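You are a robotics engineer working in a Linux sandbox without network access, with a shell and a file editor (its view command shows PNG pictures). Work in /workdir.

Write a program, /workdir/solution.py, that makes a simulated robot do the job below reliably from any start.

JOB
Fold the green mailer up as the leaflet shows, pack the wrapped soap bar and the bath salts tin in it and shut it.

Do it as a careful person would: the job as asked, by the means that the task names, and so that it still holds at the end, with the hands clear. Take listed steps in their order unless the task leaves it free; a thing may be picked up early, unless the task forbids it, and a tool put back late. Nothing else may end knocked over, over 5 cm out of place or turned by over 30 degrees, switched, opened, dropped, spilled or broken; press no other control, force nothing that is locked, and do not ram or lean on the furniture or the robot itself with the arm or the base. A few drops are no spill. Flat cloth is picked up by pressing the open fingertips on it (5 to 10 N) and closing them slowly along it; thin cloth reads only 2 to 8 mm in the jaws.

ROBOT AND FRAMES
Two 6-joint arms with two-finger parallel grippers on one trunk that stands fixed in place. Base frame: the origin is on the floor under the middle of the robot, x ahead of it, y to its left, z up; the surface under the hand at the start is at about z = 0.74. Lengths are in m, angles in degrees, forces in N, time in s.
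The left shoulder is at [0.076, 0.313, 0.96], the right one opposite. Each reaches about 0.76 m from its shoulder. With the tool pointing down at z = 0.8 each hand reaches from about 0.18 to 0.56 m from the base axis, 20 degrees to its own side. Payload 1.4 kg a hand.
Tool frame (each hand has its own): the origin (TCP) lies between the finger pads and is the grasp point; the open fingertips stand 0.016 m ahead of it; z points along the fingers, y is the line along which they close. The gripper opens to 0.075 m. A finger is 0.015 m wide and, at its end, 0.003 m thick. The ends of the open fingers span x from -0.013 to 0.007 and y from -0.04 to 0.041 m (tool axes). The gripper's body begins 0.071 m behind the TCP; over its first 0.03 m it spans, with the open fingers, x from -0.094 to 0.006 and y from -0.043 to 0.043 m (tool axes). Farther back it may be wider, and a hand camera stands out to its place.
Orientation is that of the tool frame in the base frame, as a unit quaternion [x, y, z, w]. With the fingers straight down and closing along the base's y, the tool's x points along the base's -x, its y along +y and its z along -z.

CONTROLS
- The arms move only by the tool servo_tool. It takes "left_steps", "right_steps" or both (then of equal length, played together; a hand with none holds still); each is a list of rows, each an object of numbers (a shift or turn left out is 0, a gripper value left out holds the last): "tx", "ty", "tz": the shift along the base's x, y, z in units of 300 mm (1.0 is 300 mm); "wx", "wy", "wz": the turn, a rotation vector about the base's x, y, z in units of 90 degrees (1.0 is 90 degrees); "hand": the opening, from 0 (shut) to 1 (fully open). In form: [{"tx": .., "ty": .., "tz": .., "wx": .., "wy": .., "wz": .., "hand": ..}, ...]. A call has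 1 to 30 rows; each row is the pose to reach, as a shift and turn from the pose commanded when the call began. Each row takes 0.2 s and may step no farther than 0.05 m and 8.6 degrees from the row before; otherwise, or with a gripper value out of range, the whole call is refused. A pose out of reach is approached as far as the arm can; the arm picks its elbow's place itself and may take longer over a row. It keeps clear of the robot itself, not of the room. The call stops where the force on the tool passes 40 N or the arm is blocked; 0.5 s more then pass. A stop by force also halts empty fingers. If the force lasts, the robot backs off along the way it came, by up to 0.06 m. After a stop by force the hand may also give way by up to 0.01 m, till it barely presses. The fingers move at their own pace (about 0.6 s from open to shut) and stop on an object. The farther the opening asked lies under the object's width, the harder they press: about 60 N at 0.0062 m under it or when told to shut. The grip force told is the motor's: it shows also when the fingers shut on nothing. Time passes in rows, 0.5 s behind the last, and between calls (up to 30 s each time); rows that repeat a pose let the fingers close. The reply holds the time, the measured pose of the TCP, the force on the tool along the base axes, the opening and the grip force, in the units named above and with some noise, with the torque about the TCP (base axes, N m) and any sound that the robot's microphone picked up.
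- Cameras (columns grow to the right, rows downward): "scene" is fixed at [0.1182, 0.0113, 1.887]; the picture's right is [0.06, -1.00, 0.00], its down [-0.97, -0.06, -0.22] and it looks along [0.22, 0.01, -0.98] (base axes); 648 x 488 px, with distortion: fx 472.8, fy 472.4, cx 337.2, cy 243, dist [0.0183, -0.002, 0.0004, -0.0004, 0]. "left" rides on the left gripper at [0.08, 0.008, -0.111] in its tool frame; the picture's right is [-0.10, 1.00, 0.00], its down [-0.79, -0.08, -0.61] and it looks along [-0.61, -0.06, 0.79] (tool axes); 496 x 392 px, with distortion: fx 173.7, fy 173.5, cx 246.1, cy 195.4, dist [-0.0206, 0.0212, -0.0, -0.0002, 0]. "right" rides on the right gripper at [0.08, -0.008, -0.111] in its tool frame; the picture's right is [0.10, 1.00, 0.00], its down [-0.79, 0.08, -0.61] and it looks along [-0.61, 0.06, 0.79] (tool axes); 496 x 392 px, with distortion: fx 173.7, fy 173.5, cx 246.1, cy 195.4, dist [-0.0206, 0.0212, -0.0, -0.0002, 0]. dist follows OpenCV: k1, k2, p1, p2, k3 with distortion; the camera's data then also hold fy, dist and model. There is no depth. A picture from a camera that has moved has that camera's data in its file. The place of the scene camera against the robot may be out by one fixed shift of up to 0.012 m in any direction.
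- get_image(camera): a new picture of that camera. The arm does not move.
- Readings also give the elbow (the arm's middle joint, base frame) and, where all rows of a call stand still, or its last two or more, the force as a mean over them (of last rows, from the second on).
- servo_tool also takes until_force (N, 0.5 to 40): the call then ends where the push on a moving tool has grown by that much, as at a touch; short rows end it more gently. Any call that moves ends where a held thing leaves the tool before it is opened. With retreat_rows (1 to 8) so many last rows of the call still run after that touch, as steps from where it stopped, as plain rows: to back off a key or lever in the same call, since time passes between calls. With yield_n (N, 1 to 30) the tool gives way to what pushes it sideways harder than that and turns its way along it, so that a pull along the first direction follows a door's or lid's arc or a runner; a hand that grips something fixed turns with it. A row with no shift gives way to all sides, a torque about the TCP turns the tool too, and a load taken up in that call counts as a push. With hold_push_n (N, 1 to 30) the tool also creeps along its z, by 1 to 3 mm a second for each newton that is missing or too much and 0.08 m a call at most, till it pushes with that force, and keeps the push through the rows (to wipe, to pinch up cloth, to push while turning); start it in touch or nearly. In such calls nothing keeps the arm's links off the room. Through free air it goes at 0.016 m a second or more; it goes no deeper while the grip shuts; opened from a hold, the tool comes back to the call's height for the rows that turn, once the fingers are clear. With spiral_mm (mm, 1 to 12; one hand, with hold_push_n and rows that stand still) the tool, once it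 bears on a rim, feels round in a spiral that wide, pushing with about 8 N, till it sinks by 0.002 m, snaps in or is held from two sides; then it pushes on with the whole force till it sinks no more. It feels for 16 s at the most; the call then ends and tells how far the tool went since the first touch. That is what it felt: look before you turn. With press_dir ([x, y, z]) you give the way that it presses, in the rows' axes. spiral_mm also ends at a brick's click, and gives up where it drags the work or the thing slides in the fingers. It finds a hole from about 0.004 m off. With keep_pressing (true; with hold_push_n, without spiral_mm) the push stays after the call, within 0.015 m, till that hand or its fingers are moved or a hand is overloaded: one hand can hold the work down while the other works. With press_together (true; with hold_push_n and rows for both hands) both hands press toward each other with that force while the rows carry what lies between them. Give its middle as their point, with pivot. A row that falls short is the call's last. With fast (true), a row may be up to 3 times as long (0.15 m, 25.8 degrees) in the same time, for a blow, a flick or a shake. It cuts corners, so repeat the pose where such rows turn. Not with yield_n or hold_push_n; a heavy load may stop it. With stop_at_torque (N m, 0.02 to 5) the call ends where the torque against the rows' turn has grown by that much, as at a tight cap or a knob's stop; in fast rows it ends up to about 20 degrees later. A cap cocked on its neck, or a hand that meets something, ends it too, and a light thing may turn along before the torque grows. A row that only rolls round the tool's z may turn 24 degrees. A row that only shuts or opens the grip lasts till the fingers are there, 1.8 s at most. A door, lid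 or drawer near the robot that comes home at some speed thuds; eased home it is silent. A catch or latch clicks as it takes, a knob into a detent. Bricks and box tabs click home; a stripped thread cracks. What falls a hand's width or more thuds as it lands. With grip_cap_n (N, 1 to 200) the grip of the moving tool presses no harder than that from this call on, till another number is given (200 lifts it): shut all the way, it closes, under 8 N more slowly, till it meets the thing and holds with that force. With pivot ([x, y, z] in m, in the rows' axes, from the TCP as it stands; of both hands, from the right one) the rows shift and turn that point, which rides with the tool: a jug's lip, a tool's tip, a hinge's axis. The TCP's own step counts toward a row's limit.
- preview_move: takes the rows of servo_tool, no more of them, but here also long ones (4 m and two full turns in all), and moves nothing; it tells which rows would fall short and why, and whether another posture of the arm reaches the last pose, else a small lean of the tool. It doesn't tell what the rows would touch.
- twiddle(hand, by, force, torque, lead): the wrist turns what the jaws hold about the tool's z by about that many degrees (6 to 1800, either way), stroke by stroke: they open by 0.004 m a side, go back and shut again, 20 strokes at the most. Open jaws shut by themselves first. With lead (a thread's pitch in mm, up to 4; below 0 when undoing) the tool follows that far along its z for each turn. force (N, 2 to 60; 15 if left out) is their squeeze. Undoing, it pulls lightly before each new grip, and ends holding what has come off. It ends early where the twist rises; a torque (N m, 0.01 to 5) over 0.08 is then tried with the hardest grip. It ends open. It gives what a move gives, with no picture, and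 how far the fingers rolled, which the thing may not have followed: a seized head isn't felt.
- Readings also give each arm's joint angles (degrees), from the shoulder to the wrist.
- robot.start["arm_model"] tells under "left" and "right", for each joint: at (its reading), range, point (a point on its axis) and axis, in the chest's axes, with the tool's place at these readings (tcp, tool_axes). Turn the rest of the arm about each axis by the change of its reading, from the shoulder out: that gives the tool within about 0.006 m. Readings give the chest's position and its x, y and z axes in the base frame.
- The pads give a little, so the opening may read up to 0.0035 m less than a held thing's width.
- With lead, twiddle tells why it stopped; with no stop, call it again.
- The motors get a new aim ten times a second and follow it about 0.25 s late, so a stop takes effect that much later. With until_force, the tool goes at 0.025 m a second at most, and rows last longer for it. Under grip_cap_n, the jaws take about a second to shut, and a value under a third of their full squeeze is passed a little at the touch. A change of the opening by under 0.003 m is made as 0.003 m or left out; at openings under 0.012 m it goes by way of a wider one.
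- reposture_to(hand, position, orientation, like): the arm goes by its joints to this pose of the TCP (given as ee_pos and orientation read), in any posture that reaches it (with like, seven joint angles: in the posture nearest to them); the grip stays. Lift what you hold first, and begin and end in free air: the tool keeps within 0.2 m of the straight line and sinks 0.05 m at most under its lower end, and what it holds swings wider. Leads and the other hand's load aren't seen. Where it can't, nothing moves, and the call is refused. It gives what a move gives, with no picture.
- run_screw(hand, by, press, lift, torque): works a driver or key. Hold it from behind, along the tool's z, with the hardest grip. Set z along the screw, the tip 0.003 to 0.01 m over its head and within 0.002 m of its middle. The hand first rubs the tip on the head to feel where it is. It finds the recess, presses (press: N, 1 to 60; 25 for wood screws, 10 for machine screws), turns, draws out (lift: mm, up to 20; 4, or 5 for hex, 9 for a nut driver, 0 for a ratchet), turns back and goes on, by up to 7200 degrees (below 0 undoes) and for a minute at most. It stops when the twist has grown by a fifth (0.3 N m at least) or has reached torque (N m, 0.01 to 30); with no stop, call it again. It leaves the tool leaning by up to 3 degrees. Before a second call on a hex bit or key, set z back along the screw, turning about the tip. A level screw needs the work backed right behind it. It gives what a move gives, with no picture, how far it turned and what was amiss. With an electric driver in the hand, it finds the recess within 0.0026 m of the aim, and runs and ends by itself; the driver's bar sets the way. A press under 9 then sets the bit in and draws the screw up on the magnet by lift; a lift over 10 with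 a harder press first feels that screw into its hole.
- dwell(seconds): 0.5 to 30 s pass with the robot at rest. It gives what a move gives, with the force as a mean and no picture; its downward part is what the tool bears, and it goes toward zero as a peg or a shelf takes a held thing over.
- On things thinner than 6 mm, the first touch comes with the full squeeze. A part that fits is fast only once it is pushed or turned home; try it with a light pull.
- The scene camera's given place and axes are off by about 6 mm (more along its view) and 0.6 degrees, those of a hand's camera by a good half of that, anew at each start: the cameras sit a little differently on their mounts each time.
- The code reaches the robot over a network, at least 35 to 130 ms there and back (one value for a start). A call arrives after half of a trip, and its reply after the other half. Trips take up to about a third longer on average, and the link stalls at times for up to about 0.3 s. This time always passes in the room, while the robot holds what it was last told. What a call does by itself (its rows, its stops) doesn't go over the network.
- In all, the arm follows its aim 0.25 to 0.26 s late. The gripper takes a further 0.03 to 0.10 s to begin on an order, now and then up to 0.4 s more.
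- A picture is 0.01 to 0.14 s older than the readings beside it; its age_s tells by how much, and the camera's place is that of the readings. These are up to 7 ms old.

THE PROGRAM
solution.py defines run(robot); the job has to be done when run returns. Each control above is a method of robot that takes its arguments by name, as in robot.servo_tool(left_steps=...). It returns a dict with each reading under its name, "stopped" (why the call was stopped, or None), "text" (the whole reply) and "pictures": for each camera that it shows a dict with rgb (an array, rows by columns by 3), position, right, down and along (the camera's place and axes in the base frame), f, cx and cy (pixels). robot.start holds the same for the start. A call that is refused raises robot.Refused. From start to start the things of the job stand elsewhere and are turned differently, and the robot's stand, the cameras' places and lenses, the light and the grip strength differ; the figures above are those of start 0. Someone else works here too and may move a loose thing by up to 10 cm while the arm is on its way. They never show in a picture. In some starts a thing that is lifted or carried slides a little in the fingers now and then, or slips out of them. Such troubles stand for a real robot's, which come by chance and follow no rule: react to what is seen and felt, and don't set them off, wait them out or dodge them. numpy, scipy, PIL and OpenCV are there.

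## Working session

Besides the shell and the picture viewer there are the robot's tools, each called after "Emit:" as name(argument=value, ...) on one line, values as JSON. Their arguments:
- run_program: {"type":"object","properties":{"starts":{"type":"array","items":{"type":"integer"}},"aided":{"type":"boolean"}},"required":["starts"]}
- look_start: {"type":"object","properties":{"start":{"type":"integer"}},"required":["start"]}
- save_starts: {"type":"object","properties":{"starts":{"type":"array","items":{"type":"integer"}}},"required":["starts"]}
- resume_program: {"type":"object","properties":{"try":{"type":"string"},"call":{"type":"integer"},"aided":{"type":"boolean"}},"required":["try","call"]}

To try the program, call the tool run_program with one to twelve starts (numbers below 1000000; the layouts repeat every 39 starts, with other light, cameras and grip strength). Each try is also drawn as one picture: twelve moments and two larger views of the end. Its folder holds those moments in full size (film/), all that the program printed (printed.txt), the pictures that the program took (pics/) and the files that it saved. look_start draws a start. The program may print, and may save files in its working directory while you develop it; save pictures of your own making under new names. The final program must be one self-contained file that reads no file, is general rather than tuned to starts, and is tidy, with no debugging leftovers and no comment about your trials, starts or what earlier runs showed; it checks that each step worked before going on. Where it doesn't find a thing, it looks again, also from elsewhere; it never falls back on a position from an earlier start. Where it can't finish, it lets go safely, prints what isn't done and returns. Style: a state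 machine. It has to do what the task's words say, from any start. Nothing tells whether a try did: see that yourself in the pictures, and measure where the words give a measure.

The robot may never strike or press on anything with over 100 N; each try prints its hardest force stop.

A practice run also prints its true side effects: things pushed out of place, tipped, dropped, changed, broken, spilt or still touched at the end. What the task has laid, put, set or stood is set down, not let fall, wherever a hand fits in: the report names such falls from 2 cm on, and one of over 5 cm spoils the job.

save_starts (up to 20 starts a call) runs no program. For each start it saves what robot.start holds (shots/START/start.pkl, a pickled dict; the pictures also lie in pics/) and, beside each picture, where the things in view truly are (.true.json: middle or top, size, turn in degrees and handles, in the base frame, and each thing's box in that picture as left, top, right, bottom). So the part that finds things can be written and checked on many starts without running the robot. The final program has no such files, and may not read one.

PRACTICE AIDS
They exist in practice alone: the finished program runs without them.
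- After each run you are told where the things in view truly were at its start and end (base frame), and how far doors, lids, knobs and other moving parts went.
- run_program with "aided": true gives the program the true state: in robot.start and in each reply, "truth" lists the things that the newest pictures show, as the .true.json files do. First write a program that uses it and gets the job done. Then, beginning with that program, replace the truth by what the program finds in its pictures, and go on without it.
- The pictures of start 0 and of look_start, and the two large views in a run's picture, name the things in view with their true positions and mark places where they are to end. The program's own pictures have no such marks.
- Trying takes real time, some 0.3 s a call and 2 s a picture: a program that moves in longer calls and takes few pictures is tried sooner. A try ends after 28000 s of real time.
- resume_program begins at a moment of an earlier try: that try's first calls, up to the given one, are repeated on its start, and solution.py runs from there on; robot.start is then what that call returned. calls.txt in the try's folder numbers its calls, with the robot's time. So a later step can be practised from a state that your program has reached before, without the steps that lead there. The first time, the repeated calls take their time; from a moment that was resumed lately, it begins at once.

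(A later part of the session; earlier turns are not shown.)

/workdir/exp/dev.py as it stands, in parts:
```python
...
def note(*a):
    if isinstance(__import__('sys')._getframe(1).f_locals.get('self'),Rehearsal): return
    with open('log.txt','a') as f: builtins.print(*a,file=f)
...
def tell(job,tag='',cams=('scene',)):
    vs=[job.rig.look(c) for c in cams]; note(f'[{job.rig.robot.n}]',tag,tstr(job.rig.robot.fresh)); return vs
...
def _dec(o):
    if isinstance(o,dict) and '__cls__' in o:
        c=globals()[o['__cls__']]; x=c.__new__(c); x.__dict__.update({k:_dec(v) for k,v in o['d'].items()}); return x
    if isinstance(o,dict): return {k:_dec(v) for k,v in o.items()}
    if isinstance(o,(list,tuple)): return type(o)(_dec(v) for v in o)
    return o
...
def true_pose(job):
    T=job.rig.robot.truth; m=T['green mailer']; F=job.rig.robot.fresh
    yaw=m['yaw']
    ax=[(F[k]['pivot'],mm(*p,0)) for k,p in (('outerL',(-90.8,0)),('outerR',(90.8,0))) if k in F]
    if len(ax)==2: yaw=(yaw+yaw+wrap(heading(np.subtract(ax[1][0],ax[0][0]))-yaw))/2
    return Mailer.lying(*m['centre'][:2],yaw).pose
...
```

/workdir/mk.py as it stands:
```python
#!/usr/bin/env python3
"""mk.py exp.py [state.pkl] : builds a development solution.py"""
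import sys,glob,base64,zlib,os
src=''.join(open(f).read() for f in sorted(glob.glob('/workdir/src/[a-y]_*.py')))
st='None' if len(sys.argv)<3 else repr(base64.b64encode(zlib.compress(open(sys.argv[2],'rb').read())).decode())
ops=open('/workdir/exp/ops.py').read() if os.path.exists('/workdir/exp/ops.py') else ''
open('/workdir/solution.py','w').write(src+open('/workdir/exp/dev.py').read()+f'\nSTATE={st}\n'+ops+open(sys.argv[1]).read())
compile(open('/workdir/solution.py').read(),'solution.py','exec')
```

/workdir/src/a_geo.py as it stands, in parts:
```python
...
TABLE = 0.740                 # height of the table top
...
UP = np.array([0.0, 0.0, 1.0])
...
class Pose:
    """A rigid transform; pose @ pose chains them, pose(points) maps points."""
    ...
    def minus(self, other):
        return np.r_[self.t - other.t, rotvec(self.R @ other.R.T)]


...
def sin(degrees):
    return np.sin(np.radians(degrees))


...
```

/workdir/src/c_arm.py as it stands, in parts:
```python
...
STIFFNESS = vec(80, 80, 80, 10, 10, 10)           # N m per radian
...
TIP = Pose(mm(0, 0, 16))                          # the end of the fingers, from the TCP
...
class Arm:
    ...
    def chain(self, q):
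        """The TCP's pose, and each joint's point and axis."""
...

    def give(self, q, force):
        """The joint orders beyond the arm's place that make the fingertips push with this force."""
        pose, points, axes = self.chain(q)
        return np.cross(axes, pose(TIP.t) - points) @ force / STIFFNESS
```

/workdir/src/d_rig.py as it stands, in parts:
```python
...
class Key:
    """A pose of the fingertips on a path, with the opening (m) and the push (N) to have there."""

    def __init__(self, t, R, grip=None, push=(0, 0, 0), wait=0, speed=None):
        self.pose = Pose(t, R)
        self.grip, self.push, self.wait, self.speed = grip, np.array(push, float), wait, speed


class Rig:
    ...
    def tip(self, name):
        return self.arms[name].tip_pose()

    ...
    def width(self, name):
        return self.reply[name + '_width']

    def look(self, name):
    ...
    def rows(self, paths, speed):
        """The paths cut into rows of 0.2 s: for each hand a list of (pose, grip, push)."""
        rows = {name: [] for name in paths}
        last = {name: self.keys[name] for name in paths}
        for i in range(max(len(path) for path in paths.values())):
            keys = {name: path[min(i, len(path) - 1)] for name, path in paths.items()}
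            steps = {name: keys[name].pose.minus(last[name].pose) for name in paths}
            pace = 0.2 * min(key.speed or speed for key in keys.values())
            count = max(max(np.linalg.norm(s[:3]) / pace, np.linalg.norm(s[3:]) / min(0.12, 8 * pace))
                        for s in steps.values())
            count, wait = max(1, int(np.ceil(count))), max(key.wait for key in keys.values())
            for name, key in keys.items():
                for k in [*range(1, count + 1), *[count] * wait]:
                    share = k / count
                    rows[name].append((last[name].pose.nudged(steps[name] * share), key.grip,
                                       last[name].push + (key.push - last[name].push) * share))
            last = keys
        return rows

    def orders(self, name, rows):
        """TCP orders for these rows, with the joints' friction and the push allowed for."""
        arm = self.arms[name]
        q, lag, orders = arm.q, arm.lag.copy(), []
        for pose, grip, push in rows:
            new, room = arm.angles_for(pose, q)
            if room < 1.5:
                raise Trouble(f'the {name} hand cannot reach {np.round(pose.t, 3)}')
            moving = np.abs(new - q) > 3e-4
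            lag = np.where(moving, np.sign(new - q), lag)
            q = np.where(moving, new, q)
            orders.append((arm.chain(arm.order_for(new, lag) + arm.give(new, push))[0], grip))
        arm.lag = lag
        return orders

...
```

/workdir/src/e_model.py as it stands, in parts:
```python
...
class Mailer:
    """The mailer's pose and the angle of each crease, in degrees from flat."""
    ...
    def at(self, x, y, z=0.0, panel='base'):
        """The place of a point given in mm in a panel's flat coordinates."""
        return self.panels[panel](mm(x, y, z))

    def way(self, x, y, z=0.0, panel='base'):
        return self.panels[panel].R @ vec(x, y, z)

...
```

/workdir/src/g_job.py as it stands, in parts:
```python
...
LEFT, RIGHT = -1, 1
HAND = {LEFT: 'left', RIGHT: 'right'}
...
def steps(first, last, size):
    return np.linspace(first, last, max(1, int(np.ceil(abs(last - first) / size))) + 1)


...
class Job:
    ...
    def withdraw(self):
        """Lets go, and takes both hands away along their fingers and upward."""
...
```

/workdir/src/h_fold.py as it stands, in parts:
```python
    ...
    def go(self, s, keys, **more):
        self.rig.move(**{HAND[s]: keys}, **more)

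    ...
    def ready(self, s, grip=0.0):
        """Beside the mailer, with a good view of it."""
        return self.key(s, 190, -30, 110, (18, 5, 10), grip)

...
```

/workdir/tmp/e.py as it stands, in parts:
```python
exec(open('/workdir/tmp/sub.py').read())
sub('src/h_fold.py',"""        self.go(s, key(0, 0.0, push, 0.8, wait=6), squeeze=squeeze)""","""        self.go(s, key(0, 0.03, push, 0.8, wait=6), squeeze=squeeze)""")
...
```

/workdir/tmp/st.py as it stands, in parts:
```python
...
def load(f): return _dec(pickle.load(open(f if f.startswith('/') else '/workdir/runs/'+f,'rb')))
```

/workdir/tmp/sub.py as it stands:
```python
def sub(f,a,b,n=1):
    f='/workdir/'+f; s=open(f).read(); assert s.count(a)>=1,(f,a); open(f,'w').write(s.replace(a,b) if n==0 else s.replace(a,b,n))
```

```bash
cd /workdir && python3 - <<'E'
exec(open('/workdir/tmp/sub.py').read())
sub('src/c_arm.py','''    def give(self, q, force):
        """The joint orders beyond the arm's place that make the fingertips push with this force."""
        pose, points, axes = self.chain(q)
        return np.cross(axes, pose(TIP.t) - points) @ force / STIFFNESS''','''    def give(self, q, load):
        """The joint orders beyond the arm's place that make the fingertips push with this force and torque."""
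        pose, points, axes = self.chain(q)
        return (np.cross(axes, pose(TIP.t) - points) @ load[:3] + axes @ load[3:]) / STIFFNESS''')
sub('src/d_rig.py','''    """A pose of the fingertips on a path, with the opening (m) and the push (N) to have there."""

    def __init__(self, t, R, grip=None, push=(0, 0, 0), wait=0, speed=None):
        self.pose = Pose(t, R)
        self.grip, self.push, self.wait, self.speed = grip, np.array(push, float), wait, speed
''','''    """A pose of the fingertips on a path, with the opening (m), the push (N) and the torque (N m) to have there."""

    def __init__(self, t, R, grip=None, push=(0, 0, 0), wait=0, speed=None, torque=(0, 0, 0)):
        self.pose, self.load = Pose(t, R), np.array([*push, *torque], float)
        self.grip, self.push, self.wait, self.speed = grip, self.load[:3], wait, speed
''')
sub('src/d_rig.py',"last[name].push + (key.push - last[name].push) * share))","last[name].load + (key.load - last[name].load) * share))")
sub('src/d_rig.py',"(pose, grip, push).","(pose, grip, load).")
sub('src/d_rig.py',"for pose, grip, push in rows:","for pose, grip, load in rows:")
sub('src/d_rig.py',"arm.give(new, push))","arm.give(new, load))")
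sub('exp/dev.py',"x.__dict__.update({k:_dec(v) for k,v in o['d'].items()}); return x","x.__dict__.update({k:_dec(v) for k,v in o['d'].items()})\n        if c.__name__=='Key' and not hasattr(x,'load'): x.load=np.r_[x.push,0,0,0]\n        return x")
E
grep -n "\.give(\|\.push *[-+*]\?=" src/*.py; sed -n 1,60p src/a_geo.py | grep -n "^def \|^class "; cat > exp/e89.py <<'E'
def rock(self,s,panel,at,lever,roll,end,press,share,squeeze,names,speed=0.03,tilt0=0):
    box=self.box; name=HAND[s]
    if panel=='front': out,R0,crease=box.way(0,-1),self.axes(s,(roll,0,90)),box.at(s*at[0],at[1],0)
    else: out,R0,crease=box.way(s,0),self.axes(s,(0,roll,0)),box.at(s*at[0],at[1],0)
    anchor=crease*(1,1,0)+(TABLE+0.0012)*UP-0.001*out
    axis=np.cross(out,UP)
    def key(angle,gap=0.0,grip=None,press=0.0,outer=0.0,up=0.0,speed=speed,wait=0):
        T=Rotation.from_rotvec(np.radians(angle+tilt0)*axis).as_matrix(); w=(lever+1+gap)/1000
        half=T@out*w/2
        return Key(anchor+half+T@UP*0.0065*abs(sin(roll))+up/1000*UP,T@R0,w if grip is None else grip,-(press+outer)*UP,wait,speed,torque=np.cross(half,(press-outer)*UP))
    def rec():
        p=self.rig.tip(name); w=self.rig.width(name); y=p.R[:,1]*np.sign(p.R[:,1]@out)
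        i=(p.t-y*w/2-anchor)*1000
        return f' | in {i@out:.1f} {i[2]:.1f} ang {np.degrees(np.arcsin(y[2])):.1f} w{w*1000:.1f}'
    def th():
        self.rig.look(name); T=self.rig.robot.fresh
        if names[0] not in T: self.rig.look('scene'); T=self.rig.robot.fresh
        return f' th {[T[n]["now"] for n in names if n in T]}'
    txt=''
    try:
        self.go(s,[key(0,8,up=45,speed=None),key(0,8,up=10,speed=0.1),key(0,8,up=1),key(0,8,press=press/3,outer=share),key(0,8,press=press,outer=share,wait=1)],squeeze=40); txt+=rec()
        self.go(s,key(0,0,0.03,press,share,wait=6),squeeze=squeeze); txt+=rec()
        self.go(s,[key(a,0,0.03,press) for a in steps(0,end,4)]); txt+=rec()+th()
    except Trouble as t: txt+=str(t)[:90]
    try:
        self.go(s,[key(end,9,press=press/2,wait=2),key(end,9),key(end/2,9,up=45,speed=0.1)],squeeze=40)
    except Trouble as t: txt+=str(t)[:90]; self.withdraw()
    self.rig.look('scene'); old=self.box.pose; self.box=Mailer(self.shift@true_pose(self),self.box.angles)
    note('>',panel,s,f'roll {roll} press {press}/{share} sq {squeeze}',txt,'moved',np.round(self.box.pose.minus(old)[[0,1,5]]*(1000,1000,57.3)))
def main(job):
    self=job
    self.rig.look('scene'); self.box=Mailer(self.shift@true_pose(self),self.box.angles)
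    for roll,press,share,sq in ((0,14,2,6),(15,14,2,6),(15,18,3,10),(0,18,3,10),(15,10,2,4)):
        rock(self,LEFT,'front',(40,-56),61.6,roll,12,press,share,sq,('front',))
    self.go(LEFT,self.ready(LEFT))
    for roll,press,share,sq in ((0,14,2,6),(15,14,2,6),(15,18,3,10),(0,18,3,10),(15,10,2,4)):
        rock(self,RIGHT,'innerR',(157.6,-33),59.4,roll,12,press,share,sq,('innerR','topR'))
    rock(self,RIGHT,'innerR',(157.6,-33),59.4,15,36,18,3,10,('innerR','topR'))
    self.go(RIGHT,self.ready(RIGHT))
    rock(self,LEFT,'front',(40,-56),61.6,15,34,18,3,10,('front',))
    self.go(LEFT,self.ready(LEFT)); tell(self)
E
grep -A1 "^STEP" runs/109_start0/log.txt | head -2; ./mk.py exp/e89.py runs/109_start0/$(grep -A1 "^STEP" runs/109_start0/log.txt | sed -n 2p | awk '{print "state_"$3".pkl"}')
```

```text
src/d_rig.py:76:            orders.append((arm.chain(arm.order_for(new, lag) + arm.give(new, load))[0], grip))
17:class Trouble(Exception):
21:class Moved(Trouble):
27:def vec(*a):
31:def mm(*a):
35:def unit(v):
39:def skew(a):
43:def spin(w):
48:def rotvec(R):
52:def turn(axis, degrees):
56:def rx(degrees):
60:def ry(degrees):
STEP lift the front wall 1
SAVED call 79 t=114.0 
```

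Emit:
resume_program(try="109_start0", call=79, aided=true)

```text
start 0: the program ran to its end; ended at 242 s after 74 calls; force stops 1, the hardest at 40 N; side effects: none; picture: runs/119_start0/film.png
truly, at the start (base frame, m): green mailer middle [0.327, 0.065, 0.741], turned -111.0 degrees; wrapped soap bar middle [0.525, 0.264, 0.749], turned 61.0 degrees; green mailer inside top [0.33, 0.063, 0.742], turned -111.0 degrees; bath salts tin middle [0.477, -0.225, 0.749], turned -148.0 degrees; green mailer right outer wall middle [0.284, -0.049, 0.741], turned to -0.0 degrees (shut 90.0, open 0.0); green mailer right wall top middle [0.272, -0.081, 0.741], turned to 0.0 degrees (shut 90.0, open 0.0); green mailer right inner wall middle [0.26, -0.111, 0.741], turned to 0.0 degrees (shut 90.0, open 0.0); green mailer right front ear middle [0.207, -0.011, 0.741], turned to -0.0 degrees (shut 90.0, open 0.0); green mailer right back ear middle [0.367, -0.071, 0.741], turned to 0.0 degrees (shut 90.0, open 0.0); green mailer front wall middle [0.245, 0.095, 0.741], turned to 0.0 degrees (shut 90.0, open 0.0); green mailer back wall middle [0.408, 0.034, 0.741], turned to -0.0 degrees (shut 90.0, open 0.0); green mailer right lid wing middle [0.452, -0.096, 0.741], turned to 0.0 degrees (shut 90.0, open 0.0); green mailer lid middle [0.488, 0.004, 0.741], turned to -0.0 degrees (shut 90.0, open 0.0); green mailer left outer wall middle [0.37, 0.179, 0.741], turned to -0.0 degrees (shut 90.0, open 0.0); green mailer left front ear middle [0.287, 0.201, 0.741], turned to -0.0 degrees (shut 90.0, open 0.0); green mailer left back ear middle [0.446, 0.141, 0.741], turned to 0.0 degrees (shut 90.0, open 0.0)
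truly, at the end (base frame, m): green mailer middle [0.358, -0.008, 0.741], turned -87.0 degrees; wrapped soap bar middle [0.489, 0.474, 0.749], turned 5.0 degrees; green mailer inside top [0.362, -0.008, 0.742], turned -87.0 degrees; green mailer right inner wall middle [0.367, -0.196, 0.741], turned to 0.9 degrees (shut 90.0, open 0.0); green mailer left inner wall middle [0.348, 0.18, 0.741], turned to 0.0 degrees (shut 90.0, open 0.0); green mailer right wall top middle [0.366, -0.163, 0.741], turned to -0.8 degrees (shut 90.0, open 0.0); green mailer left wall top middle [0.35, 0.147, 0.741], turned to -0.0 degrees (shut 90.0, open 0.0); green mailer right outer wall middle [0.364, -0.13, 0.741], turned to 0.1 degrees (shut 90.0, open 0.0); green mailer left outer wall middle [0.351, 0.114, 0.741], turned to 0.0 degrees (shut 90.0, open 0.0); green mailer right front ear middle [0.279, -0.125, 0.746], turned to 0.0 degrees (shut 90.0, open 0.0); green mailer left front ear middle [0.267, 0.101, 0.746], turned to 0.0 degrees (shut 90.0, open 0.0); green mailer right back ear middle [0.449, -0.117, 0.741], turned to 0.0 degrees (shut 90.0, open 0.0); green mailer left back ear middle [0.437, 0.109, 0.741], turned to 0.0 degrees (shut 90.0, open 0.0); green mailer front wall middle [0.272, -0.012, 0.746], turned to 10.0 degrees (shut 90.0, open 0.0); green mailer right lid wing middle [0.537, -0.105, 0.741], turned to 0.0 degrees (shut 90.0, open 0.0); green mailer left lid wing middle [0.526, 0.107, 0.741], turned to 0.0 degrees (shut 90.0, open 0.0)
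truly, parts that move: green mailer right outer wall turns from 90 (shut) to 0 (open) degrees: -0 at the start, -0.1 to 0.1 on the way, 0.1 at the end; green mailer right wall top turns from 90 (shut) to 0 (open) degrees: 0 at the start, -0.8 to 0.3 on the way, -0.8 at the end; green mailer right inner wall turns from 90 (shut) to 0 (open) degrees: 0 at the start, 0 to 12.9 on the way, 0.9 at the end; green mailer right front ear turns from 90 (shut) to 0 (open) degrees: -0 at the start, -0 to -0 on the way, 0 at the end; green mailer right back ear turns from 90 (shut) to 0 (open) degrees: 0 at the start, 0 to 0 on the way, 0 at the end; green mailer front wall turns from 90 (shut) to 0 (open) degrees: 0 at the start, 0 to 35.1 on the way, 10 at the end; green mailer back wall turns from 90 (shut) to 0 (open) degrees: -0 at the start, -0.1 to -0 on the way, -0.1 at the end; green mailer right lid wing turns from 90 (shut) to 0 (open) degrees: 0 at the start, 0 to 0 on the way, 0 at the end
```

```bash
cd /workdir && cut -c1-260 runs/119_start0/log.txt | head -40
```

```text
   TEXT 81 stopped in row 20 (left hand): the force on the tool passed its limit at 40 N (the readings are from after the stop); the commanded pose is now the measured one
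> front -1 roll 0 press 14/2 sq 6 a move was stopped: stopped in row 20 (left hand): the force on the tool passed its limit  moved [0. 0. 0.]
> front -1 roll 15 press 14/2 sq 6  | in 1.4 0.2 ang 0.1 w70.0 | in 2.0 0.5 ang -0.4 w61.5 | in 3.6 0.7 ang 10.6 w43.5 th [0.7] moved [-2.  0. -0.]
> front -1 roll 15 press 18/3 sq 10  | in 1.1 -0.0 ang -0.5 w71.2 | in 2.0 0.1 ang -0.5 w61.7 | in 2.0 0.2 ang 11.8 w61.0 th [13.4] moved [-1.  0.  0.]
> front -1 roll 0 press 18/3 sq 10  | in 1.2 -1.4 ang -0.2 w71.0 | in 3.3 -1.2 ang -0.6 w60.2 | in 3.2 -1.3 ang 11.9 w59.5 th [13.2] moved [ 0.  0. -0.]
> front -1 roll 15 press 10/2 sq 4  | in 1.1 0.8 ang 0.0 w71.5 | in 8.0 1.1 ang 0.3 w46.0 | in 13.9 1.2 ang 11.7 w31.0 th [0.0] moved [-5.  0.  0.]
> innerR 1 roll 0 press 14/2 sq 6  | in 1.9 -1.6 ang 0.8 w68.0 | in 4.9 -1.7 ang 0.8 w58.7 | in 5.6 -1.2 ang 12.1 w44.0 th [0.6, -0.5] moved [ 1. -3. -0.]
> innerR 1 roll 15 press 14/2 sq 6  | in 1.5 0.1 ang 0.9 w69.5 | in 2.4 0.3 ang 0.4 w59.0 | in 6.6 1.1 ang 10.9 w28.8 th [0.4, -0.2] moved [-0. -4.  1.]
> innerR 1 roll 15 press 18/3 sq 10  | in 4.0 -1.9 ang 1.2 w68.5 | in 10.3 0.1 ang 1.1 w45.7 | in 11.7 1.1 ang 12.3 w29.5 th [0.6, -0.5] moved [-1. -1. -1.]
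> innerR 1 roll 0 press 18/3 sq 10  | in 1.2 -2.2 ang 0.8 w69.3 | in 2.0 -1.9 ang 0.1 w61.7 | in 0.3 -1.2 ang 12.1 w61.5 th [12.9, 0.3] moved [ 0.  0. -0.]
> innerR 1 roll 15 press 10/2 sq 4  | in 2.2 0.2 ang 0.7 w69.3 | in 5.8 0.7 ang 0.5 w50.0 | in 8.3 1.4 ang 11.1 w30.7 th [0.4, -0.4] moved [ 1. -4.  1.]
> innerR 1 roll 15 press 18/3 sq 10  | in 3.2 -3.4 ang 1.2 w69.5 | in 3.4 -0.3 ang 0.4 w58.0 | in 0.3 0.4 ang 33.9 w30.2 th [0.8, -0.7] moved [-0. -2.  0.]
> front -1 roll 15 press 18/3 sq 10  | in 1.1 -0.3 ang -0.1 w70.0 | in 1.4 -0.0 ang -0.7 w62.0 | in 1.5 0.4 ang 33.5 w57.5 th [35.1] moved [ 0.  0. -0.]
[153]  M [0.358, -0.008, 0.741] yaw -87.0 tilt 0 front=10 topR=-1 innerR=1
SAVED call 153 t=241.5 end
```

```bash
cd /workdir && wc -l src/*.py && cat src/h_fold.py && cat exp/e89.py
```

```text
   120 src/a_geo.py
    62 src/b_cam.py
   114 src/c_arm.py
   158 src/d_rig.py
   137 src/e_model.py
   153 src/f_see.py
   130 src/f_table.py
   132 src/f_track.py
   140 src/g_job.py
   130 src/h_fold.py
   184 src/i_walls.py
   126 src/j_lid.py
   224 src/k_move.py
    98 src/l_plan.py
   145 src/m_machine.py
  2053 total
    # ------------------------------------------------------------ hand poses about the mailer

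    def axes(self, s, lean):
        """The axes of the hand on side s, for lean = (outward, toward the robot, twist).

        Upright and untwisted, the fingers close across the mailer's width and the camera is toward the robot;
        twisted by 90 degrees, the camera is on the hand's own side.
        """
        return self.box.pose.R @ rx(lean[1]) @ ry(s * lean[0]) @ rz(s * lean[2]) @ aim(-UP, (0, -1, 0))

    def key(self, s, x, y, z, lean, grip=0.0, **more):
        """A key at a place given in mm in the mailer's axes, with x counted toward the hand's own side."""
        return Key(self.box.at(s * x, y, z), self.axes(s, lean), grip, **more)

    def go(self, s, keys, **more):
        self.rig.move(**{HAND[s]: keys}, **more)

    def missed(self, s):
        """How far the hand is from its last key."""
        return np.linalg.norm(self.rig.tip(HAND[s]).t - self.rig.keys[HAND[s]].pose.t)

    def gripping(self, s, least, most):
        return least < self.rig.width(HAND[s]) < most

    def ready(self, s, grip=0.0):
        """Beside the mailer, with a good view of it."""
        return self.key(s, 190, -30, 110, (18, 5, 10), grip)

    @staticmethod
    def backed(key, by):
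        """The key drawn back along the fingers."""
        return Key(key.pose(vec(0, 0, -by)), key.pose.R, key.grip)

    @staticmethod
    def raised(key, by):
        return Key(key.pose.t + by * UP, key.pose.R, key.grip)

    def let_up(self, s):
        """The keys that take the pressing fingers off without dragging what they press on."""
        pose = self.rig.tip(HAND[s])
        return [Key(pose.t, pose.R, push=self.rig.keys[HAND[s]].push * UP / 3), Key(pose.t + 0.015 * UP, pose.R)]

    def over_pin(self, s, purpose):
        x, y, lean, _ = PINS[purpose]
        return self.key(s, max(x, 10) + 5, (y if y > 118 else min(y, 0)) - 12, 100, lean)

    def unpin(self, then=None):
        """Takes the hand that holds the mailer down away."""
        if self.pinned:
            (s, purpose), self.pinned = self.pinned, None
            self.go(s, [*self.let_up(s), self.over_pin(s, purpose), then or self.ready(s)], settle=0 if then else 1)

    def pin(self, s, purpose):
        """Holds the base down with the shut fingers of this hand, out of the way of the other one's work."""
        if self.pinned == (s, purpose):
            return
        x, y, lean, force = PINS[purpose]
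        over = self.over_pin(s, purpose)
        self.unpin(over if self.pinned and self.pinned[0] == s else None)
        self.pinned = (s, purpose)
        self.go(s, [over, self.key(s, x, y, 40, lean), self.key(s, x, y, 12, lean),
                    self.key(s, x, y, 3, lean, speed=0.04), self.key(s, x, y, 1, lean, push=-force * UP, wait=1)],
                squeeze=40)
        before = self.box.pose
        self.see()
        if gap(before, self.box.pose) > 0.012:
            raise Moved('the mailer had been moved')

    # ------------------------------------------------------------ folding

    def tip_up(self, s, panel, edge, lever, end):
        """Bends an edge, lever mm from its crease, up off the table to this angle.

        The open hand stands astride the edge.  Closing softly, its outer fingertip pushes on the edge with an even
        force, and so takes it along by friction.
        """
        box, opening = self.box, 0.066
        out = box.way(0, -1) if panel == 'front' else box.way(s, 0)
        start = box.at(s * edge[0], edge[1], 0, panel) * (1, 1, 0) + (TABLE + 0.002) * UP
        squeeze, push, tilt = EDGE_PUSHES[self.attempt % len(EDGE_PUSHES)]
        R = self.axes(s, (0, tilt, 90) if panel == 'front' else (tilt, 0, 0))
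        across = R[:, 1] * np.sign(R[:, 1] @ out) * opening / 2

        def key(angle, grip=opening, push=0.0, down=0.0, gap=0.0, up=0.0, speed=0.04, wait=0):
            place = start + ((gap - lever + lever * cos(angle)) * out + (lever * sin(angle) + up) * UP) / 1000
            return Key(place - across, R, grip, -push * out - down * UP, wait, speed)

        self.go(s, [key(0, gap=9, up=70, speed=None), key(0, gap=9, up=10, speed=0.1), key(0, gap=8), key(0, gap=8, down=3)])
        self.go(s, [*[key(0, push=k * push, down=3, wait=k > 0.9) for k in (0.3, 0.7, 1)], key(0, push=push, down=0.8, wait=1)])
        self.go(s, key(0, 0.03, push, 0.8, wait=6), squeeze=squeeze)
        rep(self, HAND[s], 'closed')
        self.go(s, [key(a, 0.03, push, speed=0.016) for a in steps(3, end, 3)])
        self.peek(s, 'tipped')
        self.go(s, [key(end, OPENING, wait=2, speed=0.1), key(end, gap=20, up=6, speed=0.1)], squeeze=40)
        self.go(s, [key(0, gap=5, up=90, speed=None), self.ready(s)])

    def on_face(self, s, panel, plan, angle, rest, gap=0.0, speed=0.06):
        """The key at which the shut fingers hold a panel at this angle by its outer face.

        plan gives, for some angles, the hand's lean and the point of the panel that the fingertips bear on.
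        """
        bent = self.box.folded(**{panel: angle})
        *lean, x, y = between(plan, angle)
        _, crease, axis, outline = PANELS[panel]
        lever = abs(np.cross((*axis, 0), mm(s * x, y, 0) - mm(*crease, 0))[2])
        sprung = np.clip(angle - rest, 0, YIELD + (1 - SET) * (angle - YIELD)) if angle > 0 else 0
        force = CREASE * CREASE_LENGTH[panel] * np.radians(sprung) / lever
        R = self.axes(s, lean)
        gap += bent.pierced(panel, Pose(bent.at(s * x, y, 0, panel), R)(FINGERS))
        return Key(bent.at(s * x, y, -gap, panel), R, 0.0, force * bent.way(0, 0, 1, panel), speed=speed)

    def press_over(self, s, panel, plan, start, end, hold, **others):
        """With the fingers behind a panel: folds it from start to end, holds it, and lets it spring back gently."""
        rest, sprung_to = self.box.angles[panel], SET * (end - YIELD) - 10
        self.go(s, [self.on_face(s, panel, plan, a, rest) for a in steps(start, end, 8)])
        self.rig.trim(HAND[s], self.box.folded(**{panel: end}).way(0, 0, 1, panel)[None])
        self.peek(s, f'pressed {panel} {end}')
        self.rig.wait(hold)
        back = [self.on_face(s, panel, plan, a, sprung_to + 22, speed=0.09) for a in steps(end, sprung_to, 10)]
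        self.go(s, [*back, self.backed(back[-1], 0.07), self.ready(s)])
        self.see(**{panel: (88, 30)}, **others)

    def fold(self, s, panel, plan, end, hold, **others):
        """Reaches behind a panel that stands off the table and folds it to this angle."""
        rest = self.box.angles[panel]
        behind = self.on_face(s, panel, plan, rest - 6, rest, gap=8)
        start = self.raised(behind, 0.07) if behind.pose.R[2, 2] < -0.7 else self.backed(behind, 0.045)
        self.go(s, [start, behind], settle=0)
        self.press_over(s, panel, plan, rest - 6, end, hold, **others)

def rock(self,s,panel,at,lever,roll,end,press,share,squeeze,names,speed=0.03,tilt0=0):
    box=self.box; name=HAND[s]
    if panel=='front': out,R0,crease=box.way(0,-1),self.axes(s,(roll,0,90)),box.at(s*at[0],at[1],0)
    else: out,R0,crease=box.way(s,0),self.axes(s,(0,roll,0)),box.at(s*at[0],at[1],0)
    anchor=crease*(1,1,0)+(TABLE+0.0012)*UP-0.001*out
    axis=np.cross(out,UP)
    def key(angle,gap=0.0,grip=None,press=0.0,outer=0.0,up=0.0,speed=speed,wait=0):
        T=Rotation.from_rotvec(np.radians(angle+tilt0)*axis).as_matrix(); w=(lever+1+gap)/1000
        half=T@out*w/2
        return Key(anchor+half+T@UP*0.0065*abs(sin(roll))+up/1000*UP,T@R0,w if grip is None else grip,-(press+outer)*UP,wait,speed,torque=np.cross(half,(press-outer)*UP))
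    def rec():
        p=self.rig.tip(name); w=self.rig.width(name); y=p.R[:,1]*np.sign(p.R[:,1]@out)
        i=(p.t-y*w/2-anchor)*1000
        return f' | in {i@out:.1f} {i[2]:.1f} ang {np.degrees(np.arcsin(y[2])):.1f} w{w*1000:.1f}'
    def th():
        self.rig.look(name); T=self.rig.robot.fresh
        if names[0] not in T: self.rig.look('scene'); T=self.rig.robot.fresh
        return f' th {[T[n]["now"] for n in names if n in T]}'
    txt=''
    try:
        self.go(s,[key(0,8,up=45,speed=None),key(0,8,up=10,speed=0.1),key(0,8,up=1),key(0,8,press=press/3,outer=share),key(0,8,press=press,outer=share,wait=1)],squeeze=40); txt+=rec()
        self.go(s,key(0,0,0.03,press,share,wait=6),squeeze=squeeze); txt+=rec()
        self.go(s,[key(a,0,0.03,press) for a in steps(0,end,4)]); txt+=rec()+th()
    except Trouble as t: txt+=str(t)[:90]
    try:
        self.go(s,[key(end,9,press=press/2,wait=2),key(end,9),key(end/2,9,up=45,speed=0.1)],squeeze=40)
    except Trouble as t: txt+=str(t)[:90]; self.withdraw()
    self.rig.look('scene'); old=self.box.pose; self.box=Mailer(self.shift@true_pose(self),self.box.angles)
    note('>',panel,s,f'roll {roll} press {press}/{share} sq {squeeze}',txt,'moved',np.round(self.box.pose.minus(old)[[0,1,5]]*(1000,1000,57.3)))
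def main(job):
    self=job
    self.rig.look('scene'); self.box=Mailer(self.shift@true_pose(self),self.box.angles)
    for roll,press,share,sq in ((0,14,2,6),(15,14,2,6),(15,18,3,10),(0,18,3,10),(15,10,2,4)):
        rock(self,LEFT,'front',(40,-56),61.6,roll,12,press,share,sq,('front',))
    self.go(LEFT,self.ready(LEFT))
    for roll,press,share,sq in ((0,14,2,6),(15,14,2,6),(15,18,3,10),(0,18,3,10),(15,10,2,4)):
        rock(self,RIGHT,'innerR',(157.6,-33),59.4,roll,12,press,share,sq,('innerR','topR'))
    rock(self,RIGHT,'innerR',(157.6,-33),59.4,15,36,18,3,10,('innerR','topR'))
    self.go(RIGHT,self.ready(RIGHT))
    rock(self,LEFT,'front',(40,-56),61.6,15,34,18,3,10,('front',))
    self.go(LEFT,self.ready(LEFT)); tell(self)
```

```bash
cd /workdir && cat src/i_walls.py
```

```text
    # ------------------------------------------------------------ the front and back walls

    def lift_front(self):
        self.pin(RIGHT, 'front')
        self.tip_up(LEFT, 'front', (50, -117.6), 61.6, 40)
        self.see(front=(24, 28))

    def lift_wing(self):
        self.pin(RIGHT, 'on lid')
        self.tip_up(LEFT, 'wingL', (135.5, 187), 53, 48)
        self.see(wingL=(36, 38))

    def on_wing(self, back, lid, wing, grip=0.0, force=0.0, out=0.0, **more):
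        """The key at which the left hand has the lid's left wing between its fingers."""
        box, slant = self.box.folded(back=back, lid=lid, wingL=wing), -14
        R = aim(box.way(cos(slant), sin(slant), 0, 'wingL'), box.way(0, -1, 0, 'wingL'))
        return Key(box.at(-99, 180, 0, 'wingL') - R[:, 2] * out / 1000, R, grip, force * box.way(0, 0, 1, 'back'), **more)

    def fold_back_wall(self):
        """Takes the lid by its raised wing and folds the back wall over with it, the lid staying upright."""
        self.pin(RIGHT, 'lid')
        wing, key = max(self.box.angles['wingL'], 36), self.on_wing

        def nearing(lid, grip, out=0.0, **more):
            early = key(0, 22, wing, grip, out=out, **more)
            early.pose.t += key(0, lid, wing).pose.t - key(0, 22, wing).pose.t
            return early

        self.go(LEFT, [nearing(20, 0.032, 75), nearing(6, 0.032, 45, speed=0.08), nearing(4, 0.032, speed=0.05)])
        self.peek(LEFT, 'astride')
        self.go(LEFT, [nearing(7, 0.016, wait=2), nearing(14, 0.007, speed=0.02), nearing(22, 0.0, speed=0.02, wait=5)], squeeze=40)
        self.peek(LEFT, 'gripped')
        self.go(LEFT, [key(a, lid, angle, 0.0, force) for a in steps(8, 162, 8)
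                       for lid, angle, force in [between(BACK_WALL_PLAN, a)]], speed=0.08)
        self.rig.trim('left', self.box.folded(back=162).way(0, 0, 1, 'back')[None], most=0.02)
        self.peek(LEFT, 'back over')
        self.rig.wait(12)
        self.go(LEFT, [key(a, np.interp(a, (88, 162), (-24, -70)), 10, 0.0,
                           np.interp(a, (88, 162), (0, 2))) for a in steps(150, 88, 10)], speed=0.08)
        self.go(LEFT, [key(88, -24, 10, 0.04, wait=3), key(88, -24, 15, 0.04, out=55),
                       self.key(LEFT, 220, 60, 150, (50, 0, 20)), self.ready(LEFT)])
        self.see(back=(86, 25), lid=(-30, 25), wingL=(24, 24), earBL=(-20, 30), earBR=(-20, 30))

    def fold_front_wall(self):
        """Pushes the raised front wall up by its edge, then over by its face."""
        self.pin(RIGHT, 'wall')
        box, rest = self.box, self.box.angles['front']

        def key(angle, gap, push=0.0, down=0.0, lift=0.0, speed=0.04):
            edge = box.folded(front=angle).at(-40, -117.6, 0, 'front')
            return Key(edge + box.way(0, -gap / 1000) + (lift - 0.008) * UP,
                       self.axes(LEFT, between(FRONT_PLAN, angle)[:3]), 0.0,
                       push * box.way(0, 1, 0.5 * (angle > rest)) - down * UP, speed=speed)

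        self.go(LEFT, [key(rest, 10, lift=0.07, speed=None), key(rest, 10, lift=0.02, speed=0.08), key(rest, 10),
                       key(rest, 10, 0, 1), key(rest, 2, 3, 1), key(rest, 2, 3)])
        self.go(LEFT, [key(a, 2, np.interp(a, (40, 60), (3, 2.5))) for a in steps(rest, 60, 5)])
        self.peek(LEFT, '60')
        self.press_over(LEFT, 'front', FRONT_PLAN, 70, 150, 10, earFL=(-10, 30), earFR=(-10, 30))

    def touch_up(self, s, panel):
        """Pushes a wall that leans outward upright."""
        self.pin(-s, 'side')
        rest, plan = self.box.angles[panel], FRONT_PLAN if panel == 'front' else BACK_PLAN
        behind = self.on_face(s, panel, plan, rest - 4, rest, gap=7)
        start = self.backed(behind, 0.05)
        self.go(s, [start, behind, *[self.on_face(s, panel, plan, a, rest - 12) for a in (rest, 97)]])
        self.rig.trim(HAND[s], self.box.way(0, 1)[None], most=0.006)
        self.peek(s, 'touch up')
        self.go(s, [behind, start, self.ready(s)])
        self.see(**{panel: (88, 12)})

    # ------------------------------------------------------------ the side walls

    def fold_ear(self, s, wall):
        self.pin(-s, 'side')
        plan = FRONT_EAR_PLAN if wall == 'front' else BACK_EAR_PLAN
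        self.fold(s, ear_name(s, wall), plan, 156, 5, **{wall: (self.box.angles[wall] - 3, 15)})

    def lift_flap(self, s):
        self.pin(-s, 'flap')
        top, inner = 'top' + LETTER[s], 'inner' + LETTER[s]
        self.tip_up(s, inner, (217, -33), 62, 48)
        self.see(**{top: (10, 12), inner: (14, 26)})

    def on_flap(self, s, outer, top, inner, reach, side, force, opening=0.0, off=3.5, **more):
        """The key at which a finger bears on a side flap, reach mm beyond its last crease, with these creases' angles.

        It is the inner finger, or the outer one if the opening is given below zero.
        """
        letter = LETTER[s]
        box = self.box.folded(**{'outer' + letter: outer, 'top' + letter: top, 'inner' + letter: inner})
        R = self.axes(s, (side, 12, 0))
        out = R[:, 1] * np.sign(R[:, 1] @ box.way(s, 0))
        way = unit(box.way(0, 0, 1, 'top' + letter) + box.way(0, 0, 1, 'inner' + letter))
        return Key(box.at(s * (157.6 + reach), -8, -off, 'inner' + letter) + out * opening / 2000, R,
                   abs(opening) / 1000, force * way, **more)

    def roll_side(self, s):
        """Stands the outer wall up and rolls the inner wall in over the ears, till the tabs click."""
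        self.pin(-s, 'side')
        wall = [name + LETTER[s] for name in ('outer', 'top', 'inner')]
        outer, top, inner = (self.box.angles[name] for name in wall)
        if top + inner < 70:
            astride = self.raise_flap(s, outer)
        elif outer < 80:
            astride = self.raise_half_rolled(s, outer)
        else:
            self.go(s, self.key(s, 82, -8, 90, (0, 8, 0), 0.036))
            astride = True
        if astride:
            self.go(s, self.key(s, 80, -8, 12, (0, 8, 0), 0.028), speed=0.05)
            self.peek(s, 'rolled')
        clicked = astride and self.seat_tabs(s)
        here = self.rig.keys[HAND[s]]
        self.go(s, [self.backed(Key(here.pose.t, here.pose.R, 0.028), 0.075), self.ready(s)], speed=0.1, squeeze=40)
        if clicked:
            ears = [ear_name(s, 'front'), ear_name(s, 'back')]
            self.lock(*wall, *ears, *(() if self.loose & {ear_name(-s, 'front')} else ('front', 'back')))
            self.see()
        else:
            self.see(**dict.fromkeys(wall, (55, 55)))

    def raise_flap(self, s, rest):
        """Gets behind a side flap, stands it up and bends its narrow top over.  Tells whether the hand kept hold."""
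        rise = [self.on_flap(s, outer, 10, *row) for outer, row in FLAP_PLAN.items() if outer > rest - 8]
        if rest < 12:
            self.go(s, [self.key(s, 245, -20, 60, (30, 10, 0)), self.key(s, 236, -8, 14, (54, 10, 0)),
                        *[self.key(s, x, -8, z, (54, 10, 0), speed=0.05) for x, z in ((230, 4), (200, 3), (170, 4))]])
        else:
            behind = self.on_flap(s, rest - 8, 0, 0, 5, 54, 0, off=6)
            self.go(s, [self.backed(behind, 0.07), behind])
        self.go(s, rise, speed=0.06)
        self.rig.trim(HAND[s], UP[None], most=0.006)
        self.peek(s, 'outer up')
        self.go(s, [self.on_flap(s, 90, top, inner, 4, side, force, 28, 0.6, wait=2)
                    for top, inner, side, force in TOP_ARC], speed=0.04)
        self.peek(s, 'arc')
        if self.missed(s) > 0.025:
            return False
        self.go(s, [self.on_flap(s, 90, 90, 58, 22, 6, 4, 28, 1), self.on_flap(s, 90, 90, 68, 32, 2, 2.5, 28, 1)], speed=0.04)
        return True

    def raise_half_rolled(self, s, rest):
        """Pushes a wall that has sprung back upright with the outer finger, the other one over the inner wall."""
        def key(angle, force, reach=-19, lean=32, off=1):
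            return self.on_flap(s, angle, 0, 0, reach, min(70, 90 - angle + lean), force, -36, off)

        behind = key(rest - 6, 0, off=5)
        self.go(s, [self.backed(behind, 0.06), behind])
        self.go(s, [key(a, 1.5) for a in steps(rest, 91, 10)], speed=0.06)
        self.peek(s, 'outer up')
        self.go(s, [key(90, 1.5, -24, 12), key(90, 0, -36, 3, 2)], speed=0.04)
        return self.missed(s) < 0.025

    def seat_tabs(self, s):
        """Astride the rolled wall: pinches the tabs over their slots and drags them down.  Tells whether they clicked."""
        def key(z, grip=0.0, **more):
            return self.key(s, 88, -8, z, (0, 8, 0), grip, **more)

        clicks = self.rig.clicks
        for hard, light, force in ((22, 3, 8), (35, 8, 15), (50, 14, 24)):
            self.go(s, key(10, wait=7), speed=0.03, squeeze=hard)
            self.peek(s, 'pinched')
            if not self.gripping(s, 0.004, 0.02):
                break
            self.go(s, [key(10, 0.016, wait=1), key(22, 0.016)], speed=0.05)
            self.go(s, key(22, wait=7), squeeze=light)
            self.go(s, [key(18, push=-force * UP, wait=2), key(18)], speed=0.01)
            self.peek(s, 'dragged')
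            self.go(s, key(18, 0.022, wait=2))
            if self.rig.clicks > clicks:
                break
        return self.rig.clicks > clicks

    def lock(self, *creases):
        """Notes that these creases are held square from now on."""
        self.box = self.box.folded(**dict.fromkeys(creases, 90.0))
        self.loose -= set(creases)

    def locked(self, crease):
        return self.box.angles[crease] == 90 and crease not in self.loose
```

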